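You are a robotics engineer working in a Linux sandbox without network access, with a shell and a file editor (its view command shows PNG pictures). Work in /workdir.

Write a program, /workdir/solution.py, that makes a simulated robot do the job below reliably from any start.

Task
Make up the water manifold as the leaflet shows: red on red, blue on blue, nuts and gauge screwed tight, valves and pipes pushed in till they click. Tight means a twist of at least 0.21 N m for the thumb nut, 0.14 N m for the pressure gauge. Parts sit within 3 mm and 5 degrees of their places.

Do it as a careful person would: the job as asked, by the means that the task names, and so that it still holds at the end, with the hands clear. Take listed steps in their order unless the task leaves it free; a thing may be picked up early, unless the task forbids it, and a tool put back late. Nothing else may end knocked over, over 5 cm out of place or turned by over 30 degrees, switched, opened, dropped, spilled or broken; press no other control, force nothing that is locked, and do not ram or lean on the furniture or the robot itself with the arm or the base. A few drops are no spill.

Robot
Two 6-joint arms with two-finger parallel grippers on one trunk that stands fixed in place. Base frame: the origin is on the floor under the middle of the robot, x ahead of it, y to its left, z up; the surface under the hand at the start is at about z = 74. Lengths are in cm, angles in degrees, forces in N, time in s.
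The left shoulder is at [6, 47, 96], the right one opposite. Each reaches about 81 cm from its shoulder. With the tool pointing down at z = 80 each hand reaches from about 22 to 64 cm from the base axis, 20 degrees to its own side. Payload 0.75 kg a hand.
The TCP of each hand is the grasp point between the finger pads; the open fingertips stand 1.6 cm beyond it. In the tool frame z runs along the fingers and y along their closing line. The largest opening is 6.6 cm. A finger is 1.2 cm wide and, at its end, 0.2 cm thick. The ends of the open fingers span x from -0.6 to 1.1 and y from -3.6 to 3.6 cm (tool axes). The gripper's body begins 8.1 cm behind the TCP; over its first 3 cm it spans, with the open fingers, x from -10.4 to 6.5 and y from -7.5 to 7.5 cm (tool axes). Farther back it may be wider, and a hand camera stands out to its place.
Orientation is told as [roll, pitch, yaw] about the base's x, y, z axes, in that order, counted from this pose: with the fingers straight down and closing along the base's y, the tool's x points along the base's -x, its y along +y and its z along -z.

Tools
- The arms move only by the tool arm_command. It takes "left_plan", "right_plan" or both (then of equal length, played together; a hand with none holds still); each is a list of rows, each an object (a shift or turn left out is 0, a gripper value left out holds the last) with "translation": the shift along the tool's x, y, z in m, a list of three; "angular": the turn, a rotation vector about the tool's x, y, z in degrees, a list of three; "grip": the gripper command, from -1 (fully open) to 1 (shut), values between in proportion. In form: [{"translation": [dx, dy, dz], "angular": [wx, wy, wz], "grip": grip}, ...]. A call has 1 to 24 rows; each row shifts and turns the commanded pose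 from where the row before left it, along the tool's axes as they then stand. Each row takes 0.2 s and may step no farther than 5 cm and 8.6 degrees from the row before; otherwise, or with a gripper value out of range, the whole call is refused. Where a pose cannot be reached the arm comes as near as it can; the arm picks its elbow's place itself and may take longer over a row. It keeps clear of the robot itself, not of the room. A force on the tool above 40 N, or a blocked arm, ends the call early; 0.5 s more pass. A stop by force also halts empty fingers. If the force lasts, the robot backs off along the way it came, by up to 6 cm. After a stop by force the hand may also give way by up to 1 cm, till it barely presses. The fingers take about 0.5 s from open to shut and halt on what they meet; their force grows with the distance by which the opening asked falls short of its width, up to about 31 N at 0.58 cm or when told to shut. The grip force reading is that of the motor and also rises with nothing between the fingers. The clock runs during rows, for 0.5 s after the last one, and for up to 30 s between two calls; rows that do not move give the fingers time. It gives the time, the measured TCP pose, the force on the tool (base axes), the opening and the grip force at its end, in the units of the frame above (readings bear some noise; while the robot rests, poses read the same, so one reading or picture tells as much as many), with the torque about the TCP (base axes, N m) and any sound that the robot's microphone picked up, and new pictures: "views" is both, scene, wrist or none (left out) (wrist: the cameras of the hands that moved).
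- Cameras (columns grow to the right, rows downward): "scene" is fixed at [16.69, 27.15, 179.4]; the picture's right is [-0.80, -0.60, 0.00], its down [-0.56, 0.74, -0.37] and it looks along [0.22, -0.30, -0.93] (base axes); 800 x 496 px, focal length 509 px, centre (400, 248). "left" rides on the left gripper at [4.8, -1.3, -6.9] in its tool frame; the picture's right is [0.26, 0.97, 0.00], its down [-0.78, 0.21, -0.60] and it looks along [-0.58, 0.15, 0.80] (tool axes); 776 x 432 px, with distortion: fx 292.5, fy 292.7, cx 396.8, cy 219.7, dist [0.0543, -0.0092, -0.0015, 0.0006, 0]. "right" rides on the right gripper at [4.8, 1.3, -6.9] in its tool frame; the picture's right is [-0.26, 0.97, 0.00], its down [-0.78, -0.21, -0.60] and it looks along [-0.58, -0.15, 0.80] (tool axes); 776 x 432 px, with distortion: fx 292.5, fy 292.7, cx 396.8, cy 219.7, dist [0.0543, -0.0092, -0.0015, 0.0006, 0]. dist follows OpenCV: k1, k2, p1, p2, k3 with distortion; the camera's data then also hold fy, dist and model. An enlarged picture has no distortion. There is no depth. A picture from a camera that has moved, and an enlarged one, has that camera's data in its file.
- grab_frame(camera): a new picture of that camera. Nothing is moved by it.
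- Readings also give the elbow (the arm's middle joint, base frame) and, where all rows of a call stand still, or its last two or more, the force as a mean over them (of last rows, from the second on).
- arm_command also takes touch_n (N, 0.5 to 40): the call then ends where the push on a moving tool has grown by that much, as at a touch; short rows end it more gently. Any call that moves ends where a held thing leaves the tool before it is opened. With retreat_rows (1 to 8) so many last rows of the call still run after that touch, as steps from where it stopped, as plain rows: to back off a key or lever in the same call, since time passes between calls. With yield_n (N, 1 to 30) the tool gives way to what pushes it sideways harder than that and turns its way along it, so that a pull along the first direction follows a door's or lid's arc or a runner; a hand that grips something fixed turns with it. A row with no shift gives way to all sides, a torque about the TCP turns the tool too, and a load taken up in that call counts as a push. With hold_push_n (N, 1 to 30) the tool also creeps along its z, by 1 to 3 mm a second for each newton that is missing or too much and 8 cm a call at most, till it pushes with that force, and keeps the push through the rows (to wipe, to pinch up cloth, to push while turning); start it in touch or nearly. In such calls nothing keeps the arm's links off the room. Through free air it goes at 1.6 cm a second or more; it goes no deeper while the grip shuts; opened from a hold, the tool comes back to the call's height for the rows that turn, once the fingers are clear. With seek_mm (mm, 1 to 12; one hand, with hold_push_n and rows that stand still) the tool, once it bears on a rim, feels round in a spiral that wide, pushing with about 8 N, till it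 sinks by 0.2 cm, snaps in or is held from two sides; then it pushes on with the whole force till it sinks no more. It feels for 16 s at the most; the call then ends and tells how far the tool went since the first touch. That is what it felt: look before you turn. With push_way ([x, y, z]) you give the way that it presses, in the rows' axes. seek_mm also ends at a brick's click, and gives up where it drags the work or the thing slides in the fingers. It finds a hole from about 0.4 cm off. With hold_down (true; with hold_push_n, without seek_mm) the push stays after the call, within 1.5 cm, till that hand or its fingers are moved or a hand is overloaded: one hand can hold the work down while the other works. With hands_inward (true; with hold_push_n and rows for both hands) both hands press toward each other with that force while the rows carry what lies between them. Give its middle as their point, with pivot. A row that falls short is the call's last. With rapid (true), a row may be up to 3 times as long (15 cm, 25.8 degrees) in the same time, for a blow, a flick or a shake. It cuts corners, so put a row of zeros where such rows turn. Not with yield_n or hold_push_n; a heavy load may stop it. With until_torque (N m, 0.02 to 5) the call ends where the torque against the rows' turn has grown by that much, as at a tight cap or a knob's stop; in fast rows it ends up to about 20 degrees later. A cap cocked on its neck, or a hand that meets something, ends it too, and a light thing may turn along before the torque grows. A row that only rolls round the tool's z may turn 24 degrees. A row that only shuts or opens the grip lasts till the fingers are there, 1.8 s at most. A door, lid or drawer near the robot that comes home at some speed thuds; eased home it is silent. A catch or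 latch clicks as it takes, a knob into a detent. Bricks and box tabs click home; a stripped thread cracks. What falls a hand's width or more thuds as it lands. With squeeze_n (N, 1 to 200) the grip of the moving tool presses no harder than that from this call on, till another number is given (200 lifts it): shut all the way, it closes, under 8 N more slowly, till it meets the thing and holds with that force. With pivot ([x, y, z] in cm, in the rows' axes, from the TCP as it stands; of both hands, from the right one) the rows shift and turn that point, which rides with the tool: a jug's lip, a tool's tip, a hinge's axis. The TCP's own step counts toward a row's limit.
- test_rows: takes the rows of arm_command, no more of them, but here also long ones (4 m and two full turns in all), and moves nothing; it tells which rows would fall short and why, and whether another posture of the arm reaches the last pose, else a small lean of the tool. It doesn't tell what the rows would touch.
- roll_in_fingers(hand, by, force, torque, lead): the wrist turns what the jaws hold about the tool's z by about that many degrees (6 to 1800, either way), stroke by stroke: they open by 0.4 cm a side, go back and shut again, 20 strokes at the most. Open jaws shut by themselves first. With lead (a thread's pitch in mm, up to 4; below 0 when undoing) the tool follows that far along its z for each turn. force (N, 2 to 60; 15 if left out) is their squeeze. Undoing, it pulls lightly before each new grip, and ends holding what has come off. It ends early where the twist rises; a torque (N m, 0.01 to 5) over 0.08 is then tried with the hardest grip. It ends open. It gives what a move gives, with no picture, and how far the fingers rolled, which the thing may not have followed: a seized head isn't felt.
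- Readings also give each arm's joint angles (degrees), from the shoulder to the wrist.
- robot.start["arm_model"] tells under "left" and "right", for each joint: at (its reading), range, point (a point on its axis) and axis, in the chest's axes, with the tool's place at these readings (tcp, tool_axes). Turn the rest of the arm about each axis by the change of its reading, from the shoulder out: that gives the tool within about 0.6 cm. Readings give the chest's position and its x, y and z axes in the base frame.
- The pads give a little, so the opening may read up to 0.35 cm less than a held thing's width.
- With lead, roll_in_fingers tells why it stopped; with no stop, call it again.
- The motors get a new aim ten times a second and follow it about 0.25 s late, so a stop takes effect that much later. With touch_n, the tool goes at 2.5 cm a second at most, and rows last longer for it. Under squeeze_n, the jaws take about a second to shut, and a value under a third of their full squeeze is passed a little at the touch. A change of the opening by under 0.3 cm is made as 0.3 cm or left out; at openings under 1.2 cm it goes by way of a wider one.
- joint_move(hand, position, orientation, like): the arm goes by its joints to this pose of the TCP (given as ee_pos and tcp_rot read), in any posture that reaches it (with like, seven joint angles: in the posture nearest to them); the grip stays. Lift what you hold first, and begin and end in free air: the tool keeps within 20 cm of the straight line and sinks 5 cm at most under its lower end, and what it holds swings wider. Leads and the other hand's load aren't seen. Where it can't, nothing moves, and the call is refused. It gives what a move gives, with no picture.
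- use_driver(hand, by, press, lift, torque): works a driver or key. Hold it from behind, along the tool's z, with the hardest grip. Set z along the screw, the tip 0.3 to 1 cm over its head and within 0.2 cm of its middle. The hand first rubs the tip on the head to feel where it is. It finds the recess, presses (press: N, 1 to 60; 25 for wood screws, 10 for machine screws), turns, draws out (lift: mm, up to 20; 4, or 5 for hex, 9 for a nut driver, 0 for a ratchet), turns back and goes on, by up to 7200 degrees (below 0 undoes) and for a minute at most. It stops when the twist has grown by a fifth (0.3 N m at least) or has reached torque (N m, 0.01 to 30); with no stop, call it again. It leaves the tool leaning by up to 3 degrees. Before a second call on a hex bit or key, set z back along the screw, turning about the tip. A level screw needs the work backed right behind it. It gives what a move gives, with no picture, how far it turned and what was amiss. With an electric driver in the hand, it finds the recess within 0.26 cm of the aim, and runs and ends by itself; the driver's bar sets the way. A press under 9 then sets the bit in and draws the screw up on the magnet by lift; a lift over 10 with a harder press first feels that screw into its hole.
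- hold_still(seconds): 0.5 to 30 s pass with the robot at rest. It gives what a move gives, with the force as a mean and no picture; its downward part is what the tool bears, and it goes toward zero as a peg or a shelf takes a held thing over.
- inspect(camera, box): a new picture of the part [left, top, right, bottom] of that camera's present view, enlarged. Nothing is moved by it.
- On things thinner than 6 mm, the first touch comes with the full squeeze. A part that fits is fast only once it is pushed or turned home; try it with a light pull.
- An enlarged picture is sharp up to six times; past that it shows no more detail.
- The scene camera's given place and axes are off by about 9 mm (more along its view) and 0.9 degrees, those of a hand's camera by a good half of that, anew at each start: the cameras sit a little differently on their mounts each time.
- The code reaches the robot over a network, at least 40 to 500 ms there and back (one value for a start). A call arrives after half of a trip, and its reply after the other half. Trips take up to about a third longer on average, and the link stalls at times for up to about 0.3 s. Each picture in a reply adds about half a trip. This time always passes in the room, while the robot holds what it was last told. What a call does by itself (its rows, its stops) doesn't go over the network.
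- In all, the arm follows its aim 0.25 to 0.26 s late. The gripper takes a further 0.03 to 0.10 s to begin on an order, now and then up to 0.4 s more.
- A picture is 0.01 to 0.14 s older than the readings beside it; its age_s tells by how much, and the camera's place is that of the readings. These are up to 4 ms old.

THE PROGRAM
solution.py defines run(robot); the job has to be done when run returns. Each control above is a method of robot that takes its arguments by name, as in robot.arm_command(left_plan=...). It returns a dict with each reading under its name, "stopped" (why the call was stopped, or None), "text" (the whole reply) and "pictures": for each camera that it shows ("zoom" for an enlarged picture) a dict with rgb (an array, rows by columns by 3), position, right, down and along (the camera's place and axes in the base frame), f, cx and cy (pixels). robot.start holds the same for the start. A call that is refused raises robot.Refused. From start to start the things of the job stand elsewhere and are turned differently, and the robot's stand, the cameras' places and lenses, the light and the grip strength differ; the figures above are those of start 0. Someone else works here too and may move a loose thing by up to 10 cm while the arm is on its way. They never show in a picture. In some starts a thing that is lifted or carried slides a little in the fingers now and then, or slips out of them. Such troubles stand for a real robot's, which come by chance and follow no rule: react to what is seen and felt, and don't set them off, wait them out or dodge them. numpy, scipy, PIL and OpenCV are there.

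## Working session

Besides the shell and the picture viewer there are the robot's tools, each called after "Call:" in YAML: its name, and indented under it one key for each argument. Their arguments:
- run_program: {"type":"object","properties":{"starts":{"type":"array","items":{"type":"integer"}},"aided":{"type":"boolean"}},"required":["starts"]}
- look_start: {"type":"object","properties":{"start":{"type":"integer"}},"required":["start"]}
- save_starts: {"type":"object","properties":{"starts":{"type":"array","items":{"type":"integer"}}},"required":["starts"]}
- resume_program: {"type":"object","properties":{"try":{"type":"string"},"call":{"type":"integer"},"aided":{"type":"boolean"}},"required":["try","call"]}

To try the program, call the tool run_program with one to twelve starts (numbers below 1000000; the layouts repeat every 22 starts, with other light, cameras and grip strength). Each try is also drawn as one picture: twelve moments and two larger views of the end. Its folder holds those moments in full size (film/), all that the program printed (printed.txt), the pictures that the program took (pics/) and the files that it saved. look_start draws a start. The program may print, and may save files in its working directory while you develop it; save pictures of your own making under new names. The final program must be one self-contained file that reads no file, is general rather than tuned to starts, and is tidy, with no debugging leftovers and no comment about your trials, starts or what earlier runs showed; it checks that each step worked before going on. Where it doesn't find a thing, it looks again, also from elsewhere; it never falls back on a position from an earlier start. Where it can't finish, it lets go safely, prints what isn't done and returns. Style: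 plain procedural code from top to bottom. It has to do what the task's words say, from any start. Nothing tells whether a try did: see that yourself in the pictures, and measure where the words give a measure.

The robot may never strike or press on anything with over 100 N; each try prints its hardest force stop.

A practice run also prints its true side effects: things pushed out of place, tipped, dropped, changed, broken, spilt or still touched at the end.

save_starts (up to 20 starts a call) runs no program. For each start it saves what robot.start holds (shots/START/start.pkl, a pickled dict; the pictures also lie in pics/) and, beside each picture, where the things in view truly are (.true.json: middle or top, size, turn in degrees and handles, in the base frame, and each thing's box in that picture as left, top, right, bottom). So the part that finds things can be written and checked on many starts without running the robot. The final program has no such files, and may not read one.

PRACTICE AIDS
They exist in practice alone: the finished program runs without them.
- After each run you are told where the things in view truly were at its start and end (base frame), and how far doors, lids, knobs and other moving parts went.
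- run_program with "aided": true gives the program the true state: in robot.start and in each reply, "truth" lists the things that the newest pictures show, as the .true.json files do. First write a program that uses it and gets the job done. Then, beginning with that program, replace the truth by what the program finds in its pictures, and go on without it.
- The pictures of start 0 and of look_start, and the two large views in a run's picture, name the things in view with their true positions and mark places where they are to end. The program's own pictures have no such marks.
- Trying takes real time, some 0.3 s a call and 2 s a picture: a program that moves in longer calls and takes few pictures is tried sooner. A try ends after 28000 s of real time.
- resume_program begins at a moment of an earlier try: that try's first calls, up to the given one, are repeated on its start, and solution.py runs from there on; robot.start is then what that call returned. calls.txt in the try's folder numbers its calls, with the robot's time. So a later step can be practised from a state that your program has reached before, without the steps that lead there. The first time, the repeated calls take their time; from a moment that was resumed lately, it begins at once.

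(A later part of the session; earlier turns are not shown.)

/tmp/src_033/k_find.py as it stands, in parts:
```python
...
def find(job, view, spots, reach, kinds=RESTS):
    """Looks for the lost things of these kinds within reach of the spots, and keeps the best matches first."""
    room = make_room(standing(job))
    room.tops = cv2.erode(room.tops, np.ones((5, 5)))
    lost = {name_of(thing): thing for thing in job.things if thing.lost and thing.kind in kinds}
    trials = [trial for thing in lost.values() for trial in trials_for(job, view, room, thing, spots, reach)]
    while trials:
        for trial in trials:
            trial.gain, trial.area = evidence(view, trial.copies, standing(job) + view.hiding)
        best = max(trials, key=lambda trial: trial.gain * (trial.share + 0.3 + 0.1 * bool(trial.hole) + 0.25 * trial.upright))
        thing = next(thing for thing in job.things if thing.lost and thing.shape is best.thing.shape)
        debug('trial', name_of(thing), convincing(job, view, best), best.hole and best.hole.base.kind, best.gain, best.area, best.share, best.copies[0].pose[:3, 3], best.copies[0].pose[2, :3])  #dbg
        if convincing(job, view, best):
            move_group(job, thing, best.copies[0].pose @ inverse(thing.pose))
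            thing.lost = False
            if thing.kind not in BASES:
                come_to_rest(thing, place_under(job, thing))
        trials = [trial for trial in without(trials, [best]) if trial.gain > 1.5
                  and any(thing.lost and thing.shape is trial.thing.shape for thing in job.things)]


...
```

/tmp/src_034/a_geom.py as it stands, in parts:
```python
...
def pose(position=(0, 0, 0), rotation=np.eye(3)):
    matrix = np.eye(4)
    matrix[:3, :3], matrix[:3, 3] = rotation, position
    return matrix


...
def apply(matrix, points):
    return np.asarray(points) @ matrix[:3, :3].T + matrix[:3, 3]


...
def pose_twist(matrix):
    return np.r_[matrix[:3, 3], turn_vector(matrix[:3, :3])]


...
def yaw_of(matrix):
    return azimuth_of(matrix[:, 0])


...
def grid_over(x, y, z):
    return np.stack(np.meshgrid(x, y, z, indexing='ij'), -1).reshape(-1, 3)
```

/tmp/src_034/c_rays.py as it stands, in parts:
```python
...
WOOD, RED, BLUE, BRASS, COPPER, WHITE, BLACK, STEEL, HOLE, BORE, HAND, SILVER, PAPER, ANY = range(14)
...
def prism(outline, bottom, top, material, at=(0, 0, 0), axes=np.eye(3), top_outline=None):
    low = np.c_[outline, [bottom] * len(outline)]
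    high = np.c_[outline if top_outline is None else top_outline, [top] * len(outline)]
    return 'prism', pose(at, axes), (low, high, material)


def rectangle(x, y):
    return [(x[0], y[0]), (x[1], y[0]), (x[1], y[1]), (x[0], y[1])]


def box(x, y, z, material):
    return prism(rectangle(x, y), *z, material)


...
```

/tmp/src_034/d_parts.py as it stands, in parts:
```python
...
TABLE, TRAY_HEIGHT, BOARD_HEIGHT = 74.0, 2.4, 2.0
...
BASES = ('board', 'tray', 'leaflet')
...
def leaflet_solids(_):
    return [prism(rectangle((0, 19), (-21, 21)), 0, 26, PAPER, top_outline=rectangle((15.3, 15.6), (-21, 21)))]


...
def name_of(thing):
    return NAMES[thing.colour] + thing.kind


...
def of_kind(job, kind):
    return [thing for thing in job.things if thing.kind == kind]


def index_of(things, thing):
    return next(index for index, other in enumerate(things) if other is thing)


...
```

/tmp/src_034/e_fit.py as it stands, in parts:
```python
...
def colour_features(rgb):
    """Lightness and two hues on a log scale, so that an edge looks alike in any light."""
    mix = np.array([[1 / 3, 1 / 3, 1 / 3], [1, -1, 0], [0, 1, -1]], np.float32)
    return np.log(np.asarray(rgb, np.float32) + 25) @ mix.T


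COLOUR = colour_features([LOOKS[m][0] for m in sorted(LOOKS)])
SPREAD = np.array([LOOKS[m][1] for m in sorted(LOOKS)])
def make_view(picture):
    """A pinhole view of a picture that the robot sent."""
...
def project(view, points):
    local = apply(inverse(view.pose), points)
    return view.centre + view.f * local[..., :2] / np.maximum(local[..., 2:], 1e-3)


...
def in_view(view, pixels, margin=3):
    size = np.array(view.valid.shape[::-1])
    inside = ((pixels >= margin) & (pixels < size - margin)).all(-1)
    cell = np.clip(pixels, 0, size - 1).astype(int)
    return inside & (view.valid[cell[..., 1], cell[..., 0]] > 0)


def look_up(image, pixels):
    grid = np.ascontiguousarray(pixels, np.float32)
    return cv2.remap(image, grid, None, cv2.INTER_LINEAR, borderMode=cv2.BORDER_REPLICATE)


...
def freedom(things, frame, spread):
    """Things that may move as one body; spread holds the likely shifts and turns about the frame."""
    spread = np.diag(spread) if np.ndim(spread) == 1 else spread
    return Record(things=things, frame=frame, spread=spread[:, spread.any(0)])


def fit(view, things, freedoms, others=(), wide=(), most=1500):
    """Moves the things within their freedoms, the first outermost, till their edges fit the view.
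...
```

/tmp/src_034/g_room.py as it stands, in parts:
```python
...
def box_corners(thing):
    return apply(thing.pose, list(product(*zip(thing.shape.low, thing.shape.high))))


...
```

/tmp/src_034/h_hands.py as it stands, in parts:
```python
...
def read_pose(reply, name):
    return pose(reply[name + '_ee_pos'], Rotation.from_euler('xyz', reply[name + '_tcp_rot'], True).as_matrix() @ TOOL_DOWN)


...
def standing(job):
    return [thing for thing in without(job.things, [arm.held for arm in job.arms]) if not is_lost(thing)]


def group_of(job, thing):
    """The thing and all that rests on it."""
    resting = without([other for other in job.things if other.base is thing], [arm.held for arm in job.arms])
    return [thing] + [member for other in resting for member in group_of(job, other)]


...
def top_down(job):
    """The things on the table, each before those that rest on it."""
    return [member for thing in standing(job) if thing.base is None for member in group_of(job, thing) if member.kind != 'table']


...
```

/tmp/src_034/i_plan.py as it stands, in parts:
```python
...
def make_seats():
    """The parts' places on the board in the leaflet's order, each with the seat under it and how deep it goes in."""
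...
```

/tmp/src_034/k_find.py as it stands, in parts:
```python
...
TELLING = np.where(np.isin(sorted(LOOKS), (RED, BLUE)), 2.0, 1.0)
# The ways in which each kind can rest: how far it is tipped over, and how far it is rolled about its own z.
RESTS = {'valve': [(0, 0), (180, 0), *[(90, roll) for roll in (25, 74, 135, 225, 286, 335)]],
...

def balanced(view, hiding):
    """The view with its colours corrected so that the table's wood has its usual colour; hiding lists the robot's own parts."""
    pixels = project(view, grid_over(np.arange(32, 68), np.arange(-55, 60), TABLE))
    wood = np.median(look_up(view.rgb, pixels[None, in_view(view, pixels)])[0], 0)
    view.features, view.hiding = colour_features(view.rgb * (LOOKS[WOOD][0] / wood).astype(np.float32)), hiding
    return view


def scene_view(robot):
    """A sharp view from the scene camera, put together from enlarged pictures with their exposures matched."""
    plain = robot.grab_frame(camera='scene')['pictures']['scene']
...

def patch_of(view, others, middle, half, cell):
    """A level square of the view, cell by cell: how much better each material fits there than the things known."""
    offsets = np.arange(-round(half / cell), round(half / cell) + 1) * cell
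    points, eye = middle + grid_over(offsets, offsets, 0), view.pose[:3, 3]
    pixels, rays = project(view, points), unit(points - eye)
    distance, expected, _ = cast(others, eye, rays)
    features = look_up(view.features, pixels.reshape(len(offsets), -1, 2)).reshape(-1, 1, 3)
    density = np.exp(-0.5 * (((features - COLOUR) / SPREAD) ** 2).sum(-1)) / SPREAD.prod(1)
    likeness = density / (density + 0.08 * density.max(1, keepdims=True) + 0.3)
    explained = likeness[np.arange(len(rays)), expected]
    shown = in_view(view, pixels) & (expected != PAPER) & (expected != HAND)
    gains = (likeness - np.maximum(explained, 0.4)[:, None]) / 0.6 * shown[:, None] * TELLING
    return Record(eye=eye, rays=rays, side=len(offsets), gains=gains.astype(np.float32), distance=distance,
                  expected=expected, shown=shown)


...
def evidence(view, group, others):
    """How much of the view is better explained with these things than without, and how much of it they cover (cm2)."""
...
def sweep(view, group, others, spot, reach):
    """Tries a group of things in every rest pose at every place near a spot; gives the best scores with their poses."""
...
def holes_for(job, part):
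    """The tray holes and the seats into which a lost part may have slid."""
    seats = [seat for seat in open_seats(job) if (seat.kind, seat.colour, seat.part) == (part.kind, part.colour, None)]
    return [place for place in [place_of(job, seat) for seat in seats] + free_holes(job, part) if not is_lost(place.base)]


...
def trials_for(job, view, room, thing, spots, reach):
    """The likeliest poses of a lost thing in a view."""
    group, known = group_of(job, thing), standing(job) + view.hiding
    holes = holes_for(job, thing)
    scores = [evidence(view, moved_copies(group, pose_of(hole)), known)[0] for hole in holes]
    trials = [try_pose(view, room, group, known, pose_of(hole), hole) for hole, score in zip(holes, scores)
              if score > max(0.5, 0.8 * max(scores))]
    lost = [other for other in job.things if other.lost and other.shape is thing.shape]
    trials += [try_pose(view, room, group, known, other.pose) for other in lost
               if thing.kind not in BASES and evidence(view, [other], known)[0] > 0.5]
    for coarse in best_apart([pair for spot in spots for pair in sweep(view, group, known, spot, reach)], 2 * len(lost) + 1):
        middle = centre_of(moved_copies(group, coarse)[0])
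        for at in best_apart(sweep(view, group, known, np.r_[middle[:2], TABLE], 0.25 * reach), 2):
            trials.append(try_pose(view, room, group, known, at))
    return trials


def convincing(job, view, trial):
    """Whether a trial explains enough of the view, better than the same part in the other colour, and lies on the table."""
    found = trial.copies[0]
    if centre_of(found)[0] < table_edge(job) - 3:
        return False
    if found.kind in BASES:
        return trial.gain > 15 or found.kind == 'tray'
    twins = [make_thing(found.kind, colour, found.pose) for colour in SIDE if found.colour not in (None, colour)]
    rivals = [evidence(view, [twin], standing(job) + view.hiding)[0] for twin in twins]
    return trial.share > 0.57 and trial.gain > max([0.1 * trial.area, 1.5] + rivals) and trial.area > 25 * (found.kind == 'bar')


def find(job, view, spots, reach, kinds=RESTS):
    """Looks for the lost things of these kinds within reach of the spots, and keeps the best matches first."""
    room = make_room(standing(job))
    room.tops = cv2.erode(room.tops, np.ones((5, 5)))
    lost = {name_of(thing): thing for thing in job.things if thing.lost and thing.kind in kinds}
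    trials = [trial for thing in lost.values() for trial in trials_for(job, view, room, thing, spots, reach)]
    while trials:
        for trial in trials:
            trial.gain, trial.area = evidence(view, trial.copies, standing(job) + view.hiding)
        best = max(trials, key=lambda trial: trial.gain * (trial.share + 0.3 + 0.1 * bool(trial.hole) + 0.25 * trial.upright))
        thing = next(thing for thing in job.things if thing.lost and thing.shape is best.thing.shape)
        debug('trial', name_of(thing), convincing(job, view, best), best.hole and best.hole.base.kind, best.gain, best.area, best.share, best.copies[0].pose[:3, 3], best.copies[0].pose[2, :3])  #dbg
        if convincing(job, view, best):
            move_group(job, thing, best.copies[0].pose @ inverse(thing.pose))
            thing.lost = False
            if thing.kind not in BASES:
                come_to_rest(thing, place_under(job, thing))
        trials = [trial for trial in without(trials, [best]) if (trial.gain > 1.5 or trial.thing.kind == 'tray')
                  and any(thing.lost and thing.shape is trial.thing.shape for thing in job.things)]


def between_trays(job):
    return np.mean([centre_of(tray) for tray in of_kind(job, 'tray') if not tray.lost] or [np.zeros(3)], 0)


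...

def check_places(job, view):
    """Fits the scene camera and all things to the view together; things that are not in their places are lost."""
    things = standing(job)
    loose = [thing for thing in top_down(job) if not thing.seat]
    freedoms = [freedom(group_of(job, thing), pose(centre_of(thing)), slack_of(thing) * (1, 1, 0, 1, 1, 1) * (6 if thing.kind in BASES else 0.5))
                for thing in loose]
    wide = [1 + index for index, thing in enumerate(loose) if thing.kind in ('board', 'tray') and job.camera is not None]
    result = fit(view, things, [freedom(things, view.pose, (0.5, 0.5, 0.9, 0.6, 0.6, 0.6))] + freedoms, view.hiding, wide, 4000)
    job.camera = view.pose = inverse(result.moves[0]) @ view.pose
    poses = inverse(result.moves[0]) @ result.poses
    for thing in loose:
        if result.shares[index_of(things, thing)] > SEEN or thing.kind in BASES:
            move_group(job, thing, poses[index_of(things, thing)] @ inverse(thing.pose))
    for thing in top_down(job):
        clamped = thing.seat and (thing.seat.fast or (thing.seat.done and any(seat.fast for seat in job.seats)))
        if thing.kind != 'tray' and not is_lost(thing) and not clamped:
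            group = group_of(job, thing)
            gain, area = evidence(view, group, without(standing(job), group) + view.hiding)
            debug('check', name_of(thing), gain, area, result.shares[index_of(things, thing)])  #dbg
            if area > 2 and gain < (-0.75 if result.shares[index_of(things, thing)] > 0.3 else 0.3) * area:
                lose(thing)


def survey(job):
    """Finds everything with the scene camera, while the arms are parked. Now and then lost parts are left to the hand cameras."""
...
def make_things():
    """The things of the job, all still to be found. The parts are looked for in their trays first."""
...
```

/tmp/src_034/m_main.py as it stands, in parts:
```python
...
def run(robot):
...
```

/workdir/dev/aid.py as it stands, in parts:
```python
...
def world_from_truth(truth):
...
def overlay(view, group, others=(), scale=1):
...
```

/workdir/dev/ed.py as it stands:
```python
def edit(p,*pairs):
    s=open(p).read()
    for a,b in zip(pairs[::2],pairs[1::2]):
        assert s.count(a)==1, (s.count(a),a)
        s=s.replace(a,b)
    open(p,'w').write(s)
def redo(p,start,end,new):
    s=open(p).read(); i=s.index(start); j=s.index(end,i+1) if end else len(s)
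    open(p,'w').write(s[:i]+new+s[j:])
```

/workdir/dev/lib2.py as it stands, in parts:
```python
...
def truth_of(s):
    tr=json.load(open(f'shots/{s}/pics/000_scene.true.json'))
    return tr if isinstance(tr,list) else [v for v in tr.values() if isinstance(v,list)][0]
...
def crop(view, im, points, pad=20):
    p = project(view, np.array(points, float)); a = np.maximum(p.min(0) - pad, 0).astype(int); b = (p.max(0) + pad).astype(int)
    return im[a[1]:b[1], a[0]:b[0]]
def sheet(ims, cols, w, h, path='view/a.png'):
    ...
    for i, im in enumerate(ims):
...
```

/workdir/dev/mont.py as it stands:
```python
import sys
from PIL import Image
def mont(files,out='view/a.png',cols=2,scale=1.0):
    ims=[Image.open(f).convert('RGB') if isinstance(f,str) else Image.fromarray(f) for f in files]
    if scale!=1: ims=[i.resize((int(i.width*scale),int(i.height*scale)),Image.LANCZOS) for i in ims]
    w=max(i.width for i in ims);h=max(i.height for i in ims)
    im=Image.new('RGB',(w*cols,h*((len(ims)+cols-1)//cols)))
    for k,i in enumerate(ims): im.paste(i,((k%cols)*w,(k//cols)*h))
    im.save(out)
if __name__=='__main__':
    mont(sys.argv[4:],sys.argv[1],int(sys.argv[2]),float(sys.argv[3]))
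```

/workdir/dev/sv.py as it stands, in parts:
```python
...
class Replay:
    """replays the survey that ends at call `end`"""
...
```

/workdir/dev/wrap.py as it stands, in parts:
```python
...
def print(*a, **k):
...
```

Call:
save_starts:
  starts: [484,485,486,487,488,489,490,491,492,493,494,495,496,497,498,499,309,321,48,49]

```text
shots/484: start.pkl, pics/000_scene.true.json, pics/000_right.true.json, pics/000_left.true.json
shots/485: start.pkl, pics/000_scene.true.json, pics/000_right.true.json, pics/000_left.true.json
shots/486: start.pkl, pics/000_scene.true.json, pics/000_right.true.json, pics/000_left.true.json
shots/487: start.pkl, pics/000_scene.true.json, pics/000_right.true.json, pics/000_left.true.json
shots/488: start.pkl, pics/000_scene.true.json, pics/000_right.true.json, pics/000_left.true.json
shots/489: start.pkl, pics/000_scene.true.json, pics/000_right.true.json, pics/000_left.true.json
shots/490: start.pkl, pics/000_scene.true.json, pics/000_right.true.json, pics/000_left.true.json
shots/491: start.pkl, pics/000_scene.true.json, pics/000_right.true.json, pics/000_left.true.json
shots/492: start.pkl, pics/000_scene.true.json, pics/000_right.true.json, pics/000_left.true.json
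shots/493: start.pkl, pics/000_scene.true.json, pics/000_right.true.json, pics/000_left.true.json
shots/494: start.pkl, pics/000_scene.true.json, pics/000_right.true.json, pics/000_left.true.json
shots/495: start.pkl, pics/000_scene.true.json, pics/000_right.true.json, pics/000_left.true.json
shots/496: start.pkl, pics/000_scene.true.json, pics/000_right.true.json, pics/000_left.true.json
shots/497: start.pkl, pics/000_scene.true.json, pics/000_right.true.json, pics/000_left.true.json
shots/498: start.pkl, pics/000_scene.true.json, pics/000_right.true.json, pics/000_left.true.json
shots/499: start.pkl, pics/000_scene.true.json, pics/000_right.true.json, pics/000_left.true.json
shots/309: start.pkl, pics/000_scene.true.json, pics/000_right.true.json, pics/000_left.true.json
shots/321: start.pkl, pics/000_scene.true.json, pics/000_right.true.json, pics/000_left.true.json
shots/48: start.pkl, pics/000_scene.true.json, pics/000_right.true.json, pics/000_left.true.json
shots/49: start.pkl, pics/000_scene.true.json, pics/000_right.true.json, pics/000_left.true.json
```

```bash
cd /workdir && python3 - <<'EOF'
import json,glob,numpy as np
R=[]
for p in glob.glob('shots/*/pics/000_scene.json'):
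    j=json.load(open(p)); R.append((round(j['along'][2],2),int(p.split('/')[1]),np.round(j['position']).astype(int).tolist()))
R.sort(reverse=True); print(len(R)); print(R[:30])
import subprocess
subprocess.run(['python3','dev/mont.py','view/a.png','4','0.5']+[f'shots/{r[1]}/pics/000_scene.png' for r in R[:24]])
EOF
```

```text
120
[(-0.58, 309, [43, 86, 135]), (-0.61, 486, [11, 78, 137]), (-0.62, 48, [-1, 86, 142]), (-0.63, 465, [13, 90, 141]), (-0.64, 49, [29, 75, 142]), (-0.65, 223, [-40, 120, 196]), (-0.69, 233, [19, 72, 148]), (-0.73, 321, [39, 73, 153]), (-0.74, 221, [-1, -74, 177]), (-0.75, 467, [-17, 65, 185]), (-0.76, 470, [18, 73, 160]), (-0.77, 494, [-9, 68, 187]), (-0.78, 484, [5, -87, 185]), (-0.8, 442, [38, 65, 160]), (-0.8, 4, [31, -47, 162]), (-0.81, 492, [-20, 94, 228]), (-0.83, 14, [6, 68, 196]), (-0.85, 220, [18, 48, 169]), (-0.92, 110, [3, 6, 180]), (-0.93, 477, [7, 39, 214]), (-0.93, 118, [1, 38, 215]), (-0.93, 19, [11, 37, 213]), (-0.93, 8, [12, 29, 183]), (-0.93, 0, [17, 27, 179]), (-0.94, 493, [13, 31, 180]), (-0.94, 478, [38, 45, 177]), (-0.94, 475, [25, 34, 178]), (-0.94, 473, [20, 27, 179]), (-0.94, 459, [8, 20, 215]), (-0.94, 457, [23, 45, 179])]
```

View /workdir/view/a.png

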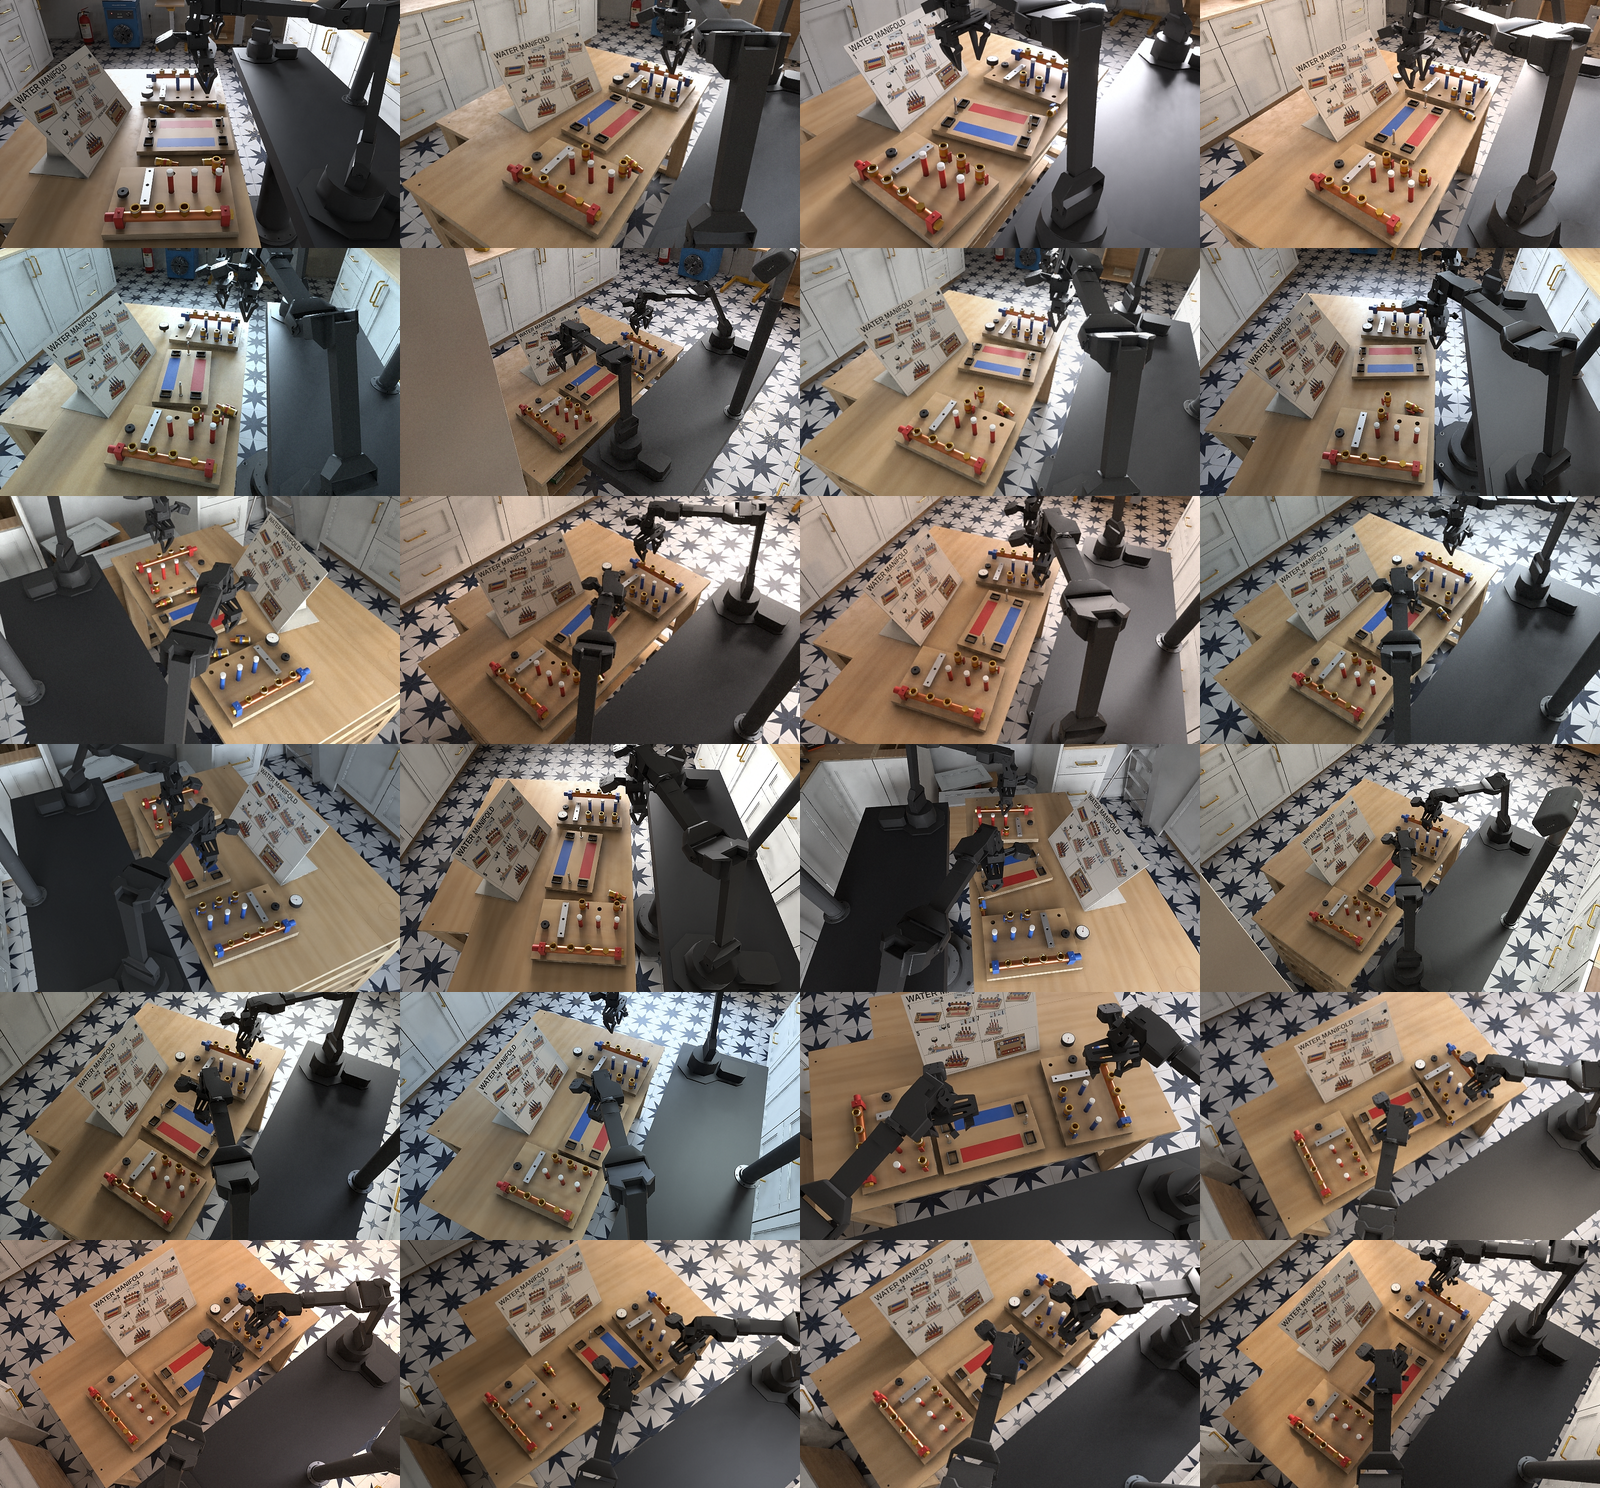

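```bash
cd /workdir && cat > /tmp/t3.py <<'EOF'
exec(open('/workdir/dev/sv.py').read())
for s in (309,321,49,0):
    st=pickle.load(open(f'shots/{s}/start.pkl','rb')); v=make_view(st['pictures']['scene']); W=world_from_truth(truth_of(s))
    print(s)
    o=[]
    for y in range(-50,61,12):
        p=project(v,grid_over(np.arange(32,68),np.arange(y-6,y+7),TABLE)); p=p[in_view(v,p)]
        if len(p)>50: o.append(f'{y}:'+','.join(map(str,np.median(look_up(v.rgb,p[None])[0],0).astype(int))))
    print('  ',' '.join(o))
    b=W[1]
    for n,pt in (('red',(0,-5.5,2)),('blue',(0,5.5,2)),('wood',(0,0,2))):
        p=project(v,apply(b.pose,np.add(pt,grid_over(np.arange(-6,7),(-.5,0,.5),0)))); print('  ',n,np.median(look_up(v.rgb,p[None])[0],0),end='')
    print()
    if s==309:
        for n,px in dict(bluepipe=(356,170),blueblock=(305,157),bluehdr=(325,152),redpipe=(340,370),leaflet=(110,270),bar=(326,183),valve=(381,213),wood_blue_tray=(340,190)).items(): print('  ',n,v.rgb[px[1],px[0]],end='')
        print()
    if s==321: print('leaflet',np.median(v.rgb[150:260,130:230].reshape(-1,3),0))
EOF
python3 /tmp/t3.py
```

```text
309
   -50:152,149,155 -38:117,76,89 -26:175,165,162 -14:85,69,56 -2:190,162,161 10:180,170,173 22:143,124,110 34:143,123,104 46:98,66,52
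   red [201. 164. 171.]   blue [143. 157. 198.]   wood [206. 193. 185.]
   bluepipe [42 50 81]   blueblock [54 58 77]   bluehdr [121  75  57]   redpipe [84 25 21]   leaflet [116 111 105]   bar [245 251 254]   valve [37 47 78]   wood_blue_tray [178 170 168]
321
   -50:100,62,47 -38:160,154,144 -26:103,90,82 -14:160,124,119 -2:144,133,142 10:137,115,92 22:158,139,114 34:138,118,96 46:97,75,57
   red [179. 113. 120.]   blue [ 98. 122. 176.]   wood [179. 164. 148.]
leaflet [132. 124. 117.]
49
   -50:206,213,219 -38:166,172,168 -26:108,103,85 -14:159,152,144 -2:170,159,154 10:145,137,119 22:146,136,114 34:118,105,85 46:88,83,67
   red [178. 129. 140.]   blue [101. 136. 203.]   wood [180. 180. 167.]
0
   -50:197,161,125 -38:140,110,84 -26:116,88,64 -14:133,101,71 -2:70,42,39 10:124,91,65 22:120,90,63 34:125,88,62 46:144,105,71 58:90,79,67
   red [102.  40.  37.]   blue [40. 38. 35.]   wood [39. 36. 34.]
```

```bash
cd /workdir && cat > /tmp/e.py <<'EOF'
exec(open('dev/ed.py').read())
edit('src/k_find.py',
"        return trial.gain > 15 or found.kind == 'tray'\n","        return trial.gain > 5\n",
"if (trial.gain > 1.5 or trial.thing.kind == 'tray')\n","if trial.gain > 1.5\n",
"""    features = look_up(view.features, pixels.reshape(len(offsets), -1, 2)).reshape(-1, 1, 3)
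    density = np.exp(-0.5 * (((features - COLOUR) / SPREAD) ** 2).sum(-1)) / SPREAD.prod(1)
    likeness = density / (density + 0.08 * density.max(1, keepdims=True) + 0.3)
""","""    likeness = likeness_of(look_up(view.features, pixels.reshape(len(offsets), -1, 2)).reshape(-1, 1, 3))
""",
"def patch_of(",'''def likeness_of(features):
    """How well each material explains each of these colours, from 0 to 1."""
    def density_of(colours, spreads):
        return np.exp(-0.5 * (((features - colours) / spreads) ** 2).sum(-1)) / spreads.prod(-1)

    density = density_of(COLOUR, SPREAD)
    for material, rgb, spread in IN_GLARE:
        density[:, material] += 0.3 * density_of(colour_features(rgb), np.array(spread))[:, 0]
    return density / (density + 0.08 * density.max(1, keepdims=True) + 0.3)


def patch_of(''',
"# The ways in which each kind can rest","""IN_GLARE = ((RED, (225, 135, 133), (0.25, 0.11, 0.05)), (RED, (250, 198, 193), (0.25, 0.05, 0.04)),
            (BLUE, (120, 150, 210), (0.25, 0.07, 0.08)), (BLUE, (180, 198, 236), (0.25, 0.04, 0.05)))
# The ways in which each kind can rest""")
redo('src/k_find.py',"def balanced(","    view.features, view.hiding",'''def balanced(view, hiding):
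    """The view with its colours corrected so that the near wood, which has least glare, has its usual colour.

    hiding lists the robot's own parts in the view.
    """
    points = grid_over(np.arange(32, 68), np.arange(-55, 60), TABLE)
    points = points[in_view(view, project(view, points))]
    nearest = points[np.argsort(norm(points - view.pose[:3, 3], axis=1))[:1800]]
    wood = np.median(look_up(view.rgb, project(view, nearest)[None])[0], 0)
''')
EOF
python3 /tmp/e.py; cat > dev/sv2.py <<'EOF'
exec(open('/workdir/dev/sv.py').read())
def debug(*a):
    if a[0]=='trial' and (a[2] or '-v' in sys.argv): print(a[1]+'?'*(not a[2]),'%.0f/%.0f %.2f'%(a[4],a[5],a[6]), '' if a[1].split()[-1] in BASES and '-v' not in sys.argv else a[7][:2].round(),end='| ')
for run in [a for a in sys.argv[1:] if a!='-v']:
    log=pickle.load(open(f'runs/{run}/log.pkl','rb'))
    arms=[Record(shoulder=None,read=read_pose(log[1][2],n),held=None,name=n) for n in ('left','right')]
    sts=glob.glob(f'runs/{run}/state_*.pkl')
    if sts: sh=[a.shoulder for a in pickle.load(open(sts[0],'rb')).arms]
    else:
        st=pickle.load(open(f'shots/{run.split("start")[1]}/start.pkl','rb')) if os.path.exists(f'shots/{run.split("start")[1]}') else pickle.load(open('shots/0/start.pkl','rb'))
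        sh=[np.add(st['chest position'],st['arm_model'][n]['point'][1]) for n in ('left','right')]
    for a,s in zip(arms,sh): a.shoulder=s
    job=Record(things=make_things(),arms=arms,seats=make_seats(),camera=None,robot=Replay(run,12),doubt=0)
    print(run[4:],end=' ')
    try: survey(job)
    except Setback as e: print(e)
    print('LOST',[name_of(t) for t in job.things if t.lost],flush=True)
EOF
time (python3 dev/sv2.py 034_start309 034_start321 033_start{49,48,223,56} > /tmp/o1 2>&1 & python3 dev/sv2.py 033_start{62,66,53} 034_start{314,327,320} > /tmp/o2 2>&1; wait); cat /tmp/o1 /tmp/o2
```

```text
start309 board 191/262 0.41 | red tray 95/289 0.26 | the trays are not seen
LOST ['leaflet', 'blue tray']
start321 board 326/231 0.95 | blue tray 259/415 0.66 | red tray 90/236 0.57 | leaflet 597/1940 0.24 | red valve 15/24 0.79 [35. 20.]| red valve 12/19 0.94 [49. 18.]| LOST []
start49 board 313/234 0.79 | blue tray 191/485 0.58 | red tray 162/265 0.41 | leaflet 940/2098 0.77 | gauge 16/39 0.91 [ 69. -35.]| red valve 13/25 0.76 [35. 12.]| LOST []
start48 board 310/248 0.67 | red tray 181/278 0.53 | blue tray 174/395 0.41 | leaflet 1172/2591 0.53 | gauge 19/40 0.95 [ 68. -17.]| blue valve 10/17 0.86 [33. -5.]| LOST []
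start223 board 273/189 0.88 | red tray 192/276 0.74 | blue tray 88/155 0.73 | leaflet 919/2079 0.81 | gauge 26/34 0.95 [ 69. -12.]| LOST []
start56 board 257/225 0.48 | red tray 116/194 0.50 | blue tray 41/266 0.37 | leaflet 478/1441 0.46 | gauge 21/26 1.00 [ 69. -24.]| red valve 16/22 0.93 [62. 24.]| LOST []
start62 board 321/216 0.57 | red tray 130/178 0.54 | blue tray 57/245 0.37 | leaflet 622/1303 0.58 | gauge 19/25 1.00 [ 75. -31.]| blue valve 4/11 0.83 [ 36. -17.]| LOST []
start66 board 303/231 0.72 | red tray 114/188 0.77 | blue tray 65/227 0.43 | leaflet 284/1348 0.49 | gauge 15/24 0.98 [ 66. -35.]| LOST []
start53 board 343/221 0.92 | red tray 107/176 0.66 | blue tray 106/209 0.52 | leaflet 409/1001 0.80 | gauge 18/24 1.00 [ 66. -25.]| blue valve 14/20 0.82 [35. -7.]| red valve 12/20 0.83 [36. 22.]| LOST []
start314 board 313/217 0.61 | blue tray 81/265 0.52 | red tray 43/173 0.38 | leaflet 528/1381 0.53 | gauge 20/25 1.00 [ 72. -19.]| red valve 17/20 0.91 [37. 27.]| red valve 14/21 0.87 [60. 30.]| LOST []
start327 board 279/215 0.50 | blue tray 99/231 0.40 | red tray 87/186 0.46 | leaflet 395/1191 0.64 | red valve 14/21 0.90 [62. 24.]| red valve 5/8 0.94 [45. 25.]| LOST []
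start320 board 299/215 0.66 | red tray 113/182 0.71 | blue tray 83/234 0.43 | leaflet 518/1126 0.55 | gauge 19/24 1.00 [ 68. -25.]| red valve 14/20 0.84 [61. 23.]| LOST []
real	3m10.050s
user	5m58.282s
sys	0m4.633s
```

```bash
cd /workdir && cat > /tmp/t4.py <<'EOF'
import sys; sys.argv.append('-v')
exec(open('/workdir/dev/sv.py').read())
view=balanced(scene_view(Replay('034_start309',12)),[])
W=world_from_truth(truth_of(309))
p0=view.pose.copy()
r=fit(view,W,[freedom(W,view.pose,(1,1,1.5,1,1,1))],[],[0],4000); print(r.share,pose_twist(inverse(p0)@inverse(r.moves[0])@p0))
job=Record(things=make_things(),arms=[],seats=make_seats(),camera=None)
tray=of_kind(job,'tray')[1]; g=group_of(job,tray)
for spot in grid_over(48,(-36,),TABLE):
    f=sorted(sweep(view,g,standing(job),spot,20),key=lambda p:-p[0])
    for s,at in f[:4]: print(round(s),at[:2,3],round(yaw_of(at)))
ims=[crop(view,overlay(view,W[1:],W[:1]),np.concatenate([box_corners(t) for t in W[1:]]),20)]
view.pose=inverse(r.moves[0])@p0
bt=[t for t in W if t.kind=='tray'][1]; print(evidence(view,[bt]+[t for t in W if t.base is bt],W[:1]))
for t in W:
    if t.base is bt: print(t.kind,np.round(evidence(view,[t],[W[0],bt])),end=' ')
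ims.append(crop(view,np.clip(np.exp(view.features@np.linalg.inv(np.array([[1/3]*3,[1,-1,0],[0,1,-1]])).T)-25,0,255).astype(np.uint8),np.r_[box_corners(bt),box_corners(W[1]),box_corners(bt)+6*Z],20))
sheet(ims,2,800,900)
EOF
python3 /tmp/t4.py
```

```text
0.49555903866248696 [ 0.48  1.   -2.42  0.82  0.47 -0.15]
5 [ 48.29 -31.14] 0
-1 [ 47.29 -29.91] -6
-27 [ 48.08 -31.05] 6
-32 [ 26.46 -35.09] -90
(np.float64(39.08247802734375), np.float64(496.79999999999995))
header [ 27. 250.] bar [11. 38.] nut [-3. 14.] valve [-46.  36.] pipe [24. 29.] valve [-51.  35.] pipe [20. 30.] valve [-54.  36.] pipe [21. 29.] gauge [22. 39.] 
```

View /workdir/view/a.png

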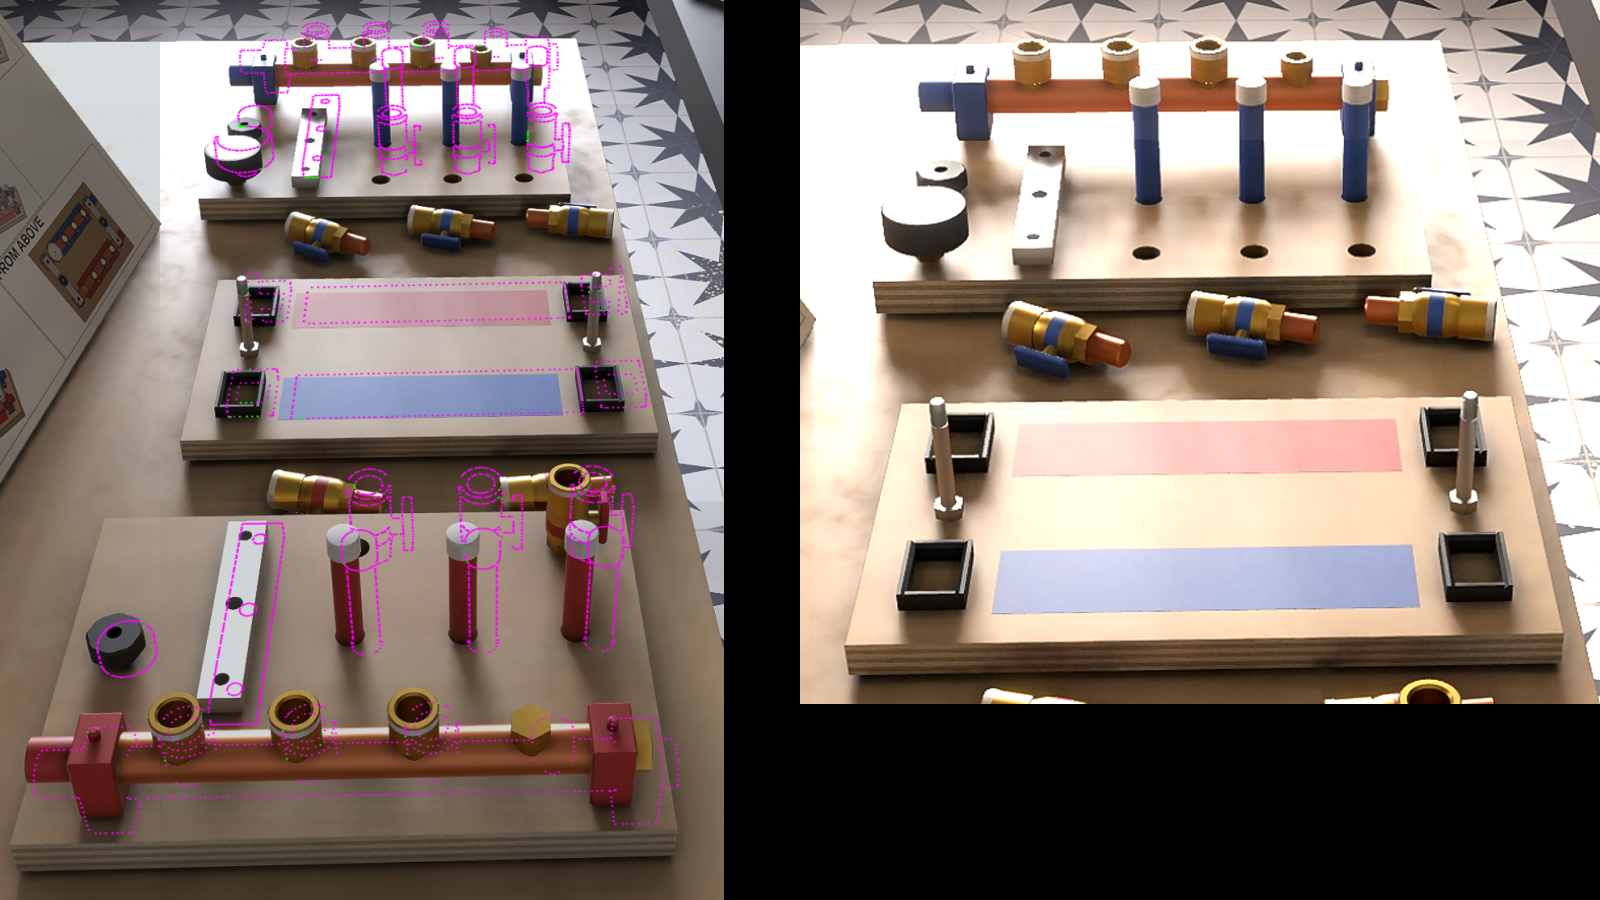

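```bash
cd /workdir && cat > /tmp/e.py <<'EOF'
exec(open('dev/ed.py').read())
edit('src/k_find.py',
'''    """The likeliest poses of a lost thing in a view."""
    group, known = group_of(job, thing), standing(job) + view.hiding
    holes = holes_for(job, thing)
''','''    """The likeliest poses of a lost thing in a view. A tray is known by its parts, but for those that often lie beside it."""
    group = [member for member in group_of(job, thing) if thing.kind != 'tray' or member.kind not in ('valve', 'gauge')]
    known, holes = standing(job) + view.hiding, holes_for(job, thing)
''',
'''def check_places(job, view):
    """Fits the scene camera and all things to the view together; things that are not in their places are lost."""
''','''def fit_scene(job, view):
    """Fits the scene camera and all things to the view together; gives the share of each thing's edges that was found."""
''',
'''inverse(thing.pose))
    for thing in top_down(job):
        clamped''','''inverse(thing.pose))
    debug('scene fit', result.share)  #dbg
    return {id(thing): share for thing, share in zip(things, result.shares)}


def check_places(job, view):
    """Notes as lost the things that the scene camera does not show in their places."""
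    for _ in range(3 if job.camera is None else 1):
        shares = fit_scene(job, view)
    for thing in top_down(job):
        clamped''',
"gain, area, result.shares[index_of(things, thing)])  #dbg","gain, area, shares[id(thing)])  #dbg",
"(-0.75 if result.shares[index_of(things, thing)] > 0.3","(-0.75 if shares[id(thing)] > 0.3")
edit('dev/sv2.py',"def debug(*a):\n","def debug(*a):\n    if a[0]=='scene fit': print('%.2f'%a[1],end=' ')\n")
EOF
python3 /tmp/e.py; time (python3 dev/sv2.py 034_start309 034_start321 033_start{49,48} > /tmp/o1 2>&1 & python3 dev/sv2.py 033_start{56,62} 034_start{314,327} > /tmp/o2 2>&1; wait); cat /tmp/o1 /tmp/o2
```

```text
start309 board 191/262 0.41 | red tray 131/223 0.35 | blue tray 71/391 0.25 | leaflet 211/1607 0.08 | 0.48 0.52 0.51 blue valve 18/38 0.80 [ 38. -10.]| blue valve 16/32 0.79 [ 35. -12.]| blue valve 15/37 0.74 [49. -8.]| red valve 10/24 0.67 [47. 24.]| LOST ['leaflet', 'red valve', 'nut']
start321 board 326/231 0.95 | blue tray 189/304 0.52 | red tray 116/189 0.72 | leaflet 626/2012 0.25 | 0.71 0.71 0.71 red valve 15/24 0.79 [35. 20.]| red valve 12/19 0.94 [49. 18.]| LOST ['leaflet']
start49 board 313/234 0.79 | blue tray 157/357 0.51 | red tray 150/216 0.52 | leaflet 940/2098 0.77 | 0.75 0.75 0.75 gauge 16/39 0.91 [ 69. -35.]| red valve 13/25 0.77 [35. 12.]| LOST []
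start48 board 310/248 0.67 | blue tray 166/289 0.48 | red tray 139/220 0.45 | leaflet 1115/2586 0.55 | 0.79 0.79 0.79 gauge 18/40 0.95 [ 68. -16.]| blue valve 9/17 0.84 [33. -5.]| LOST []
start56 board 257/225 0.48 | red tray 125/170 0.59 | blue tray 108/203 0.43 | leaflet 478/1441 0.46 | 0.81 0.85 0.85 gauge 21/26 1.00 [ 68. -23.]| red valve 17/22 0.93 [62. 25.]| LOST []
start62 board 321/216 0.57 | blue tray 119/194 0.54 | red tray 100/160 0.60 | leaflet 622/1303 0.58 | 0.83 0.83 0.83 gauge 19/25 0.99 [ 75. -31.]| blue valve 4/11 0.82 [ 36. -17.]| LOST []
start314 board 313/217 0.61 | blue tray 109/196 0.55 | red tray 63/169 0.48 | leaflet 528/1381 0.53 | 0.83 0.83 0.83 gauge 20/25 1.00 [ 72. -19.]| red valve 16/20 0.93 [37. 27.]| red valve 13/21 0.86 [60. 30.]| LOST []
start327 board 279/215 0.50 | red tray 108/167 0.60 | blue tray 51/184 0.50 | leaflet 395/1191 0.64 | 0.85 0.86 0.85 red valve 14/21 0.89 [61. 24.]| red valve 6/8 0.90 [45. 25.]| LOST []
real	2m45.608s
user	5m17.788s
sys	0m3.182s
```

```bash
cd /workdir && sed -i 's/range(3 if job.camera is None else 1)/range(2 if job.camera is None else 1)/' src/k_find.py && cat > /tmp/e.py <<'EOF'
exec(open('dev/ed.py').read())
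edit('src/d_parts.py',"    return [prism(rectangle((0, 19), (-21, 21)), 0, 26, PAPER, top_outline=rectangle((15.3, 15.6), (-21, 21)))]",
"""    return [prism(rectangle((0, 0.3), (-21, 21)), 0, 26, PAPER, top_outline=rectangle((15.3, 15.6), (-21, 21))),
            box((0, 19), (-20, 20), (0, 0.3), PAPER)]""")
edit('dev/sv2.py',"    print('LOST'","    if '-p' in sys.argv: ims.append(overlay(VIEW[0],standing(job)[1:],job.things[:1]+VIEW[0].hiding)[200:,:1600])\n    print('LOST'",
"for run in [a for a in sys.argv[1:] if a!='-v']:","ims=[];VIEW=[0];_cp=check_places\ndef check_places(job,view): VIEW[0]=view; _cp(job,view)\nfor run in [a for a in sys.argv[1:] if a[0]!='-']:")
open('dev/sv2.py','a').write("if ims: sheet(ims,2,900,730)\n")
EOF
python3 /tmp/e.py; (python3 dev/sv2.py -p 034_start309 034_start321  > /tmp/o1 2>&1 & python3 dev/sv2.py 033_start{56,48} > /tmp/o2 2>&1; wait); cat /tmp/o1 /tmp/o2
```

```text
start309 board 191/262 0.41 | red tray 131/223 0.35 | blue tray 71/391 0.25 | leaflet 318/1626 0.28 | 0.50 0.53 blue valve 17/38 0.83 [ 38. -10.]| blue valve 16/33 0.80 [ 35. -13.]| red valve 10/24 0.66 [47. 24.]| red valve 7/13 0.77 [32. 24.]| LOST ['blue valve']
start321 board 326/231 0.95 | blue tray 189/304 0.52 | red tray 116/189 0.72 | leaflet 581/1819 0.26 | 0.71 0.71 red valve 15/24 0.79 [35. 20.]| red valve 12/19 0.94 [49. 18.]| LOST []
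start56 board 257/225 0.48 | red tray 125/170 0.59 | blue tray 108/203 0.43 | leaflet 482/1441 0.58 | 0.81 0.85 gauge 21/26 1.00 [ 68. -24.]| red valve 17/22 0.93 [62. 25.]| LOST []
start48 board 310/248 0.67 | blue tray 166/289 0.48 | red tray 139/220 0.45 | leaflet 1230/2419 0.61 | 0.80 0.80 gauge 19/40 0.95 [ 68. -16.]| blue valve 9/16 0.87 [32. -5.]| LOST []
```

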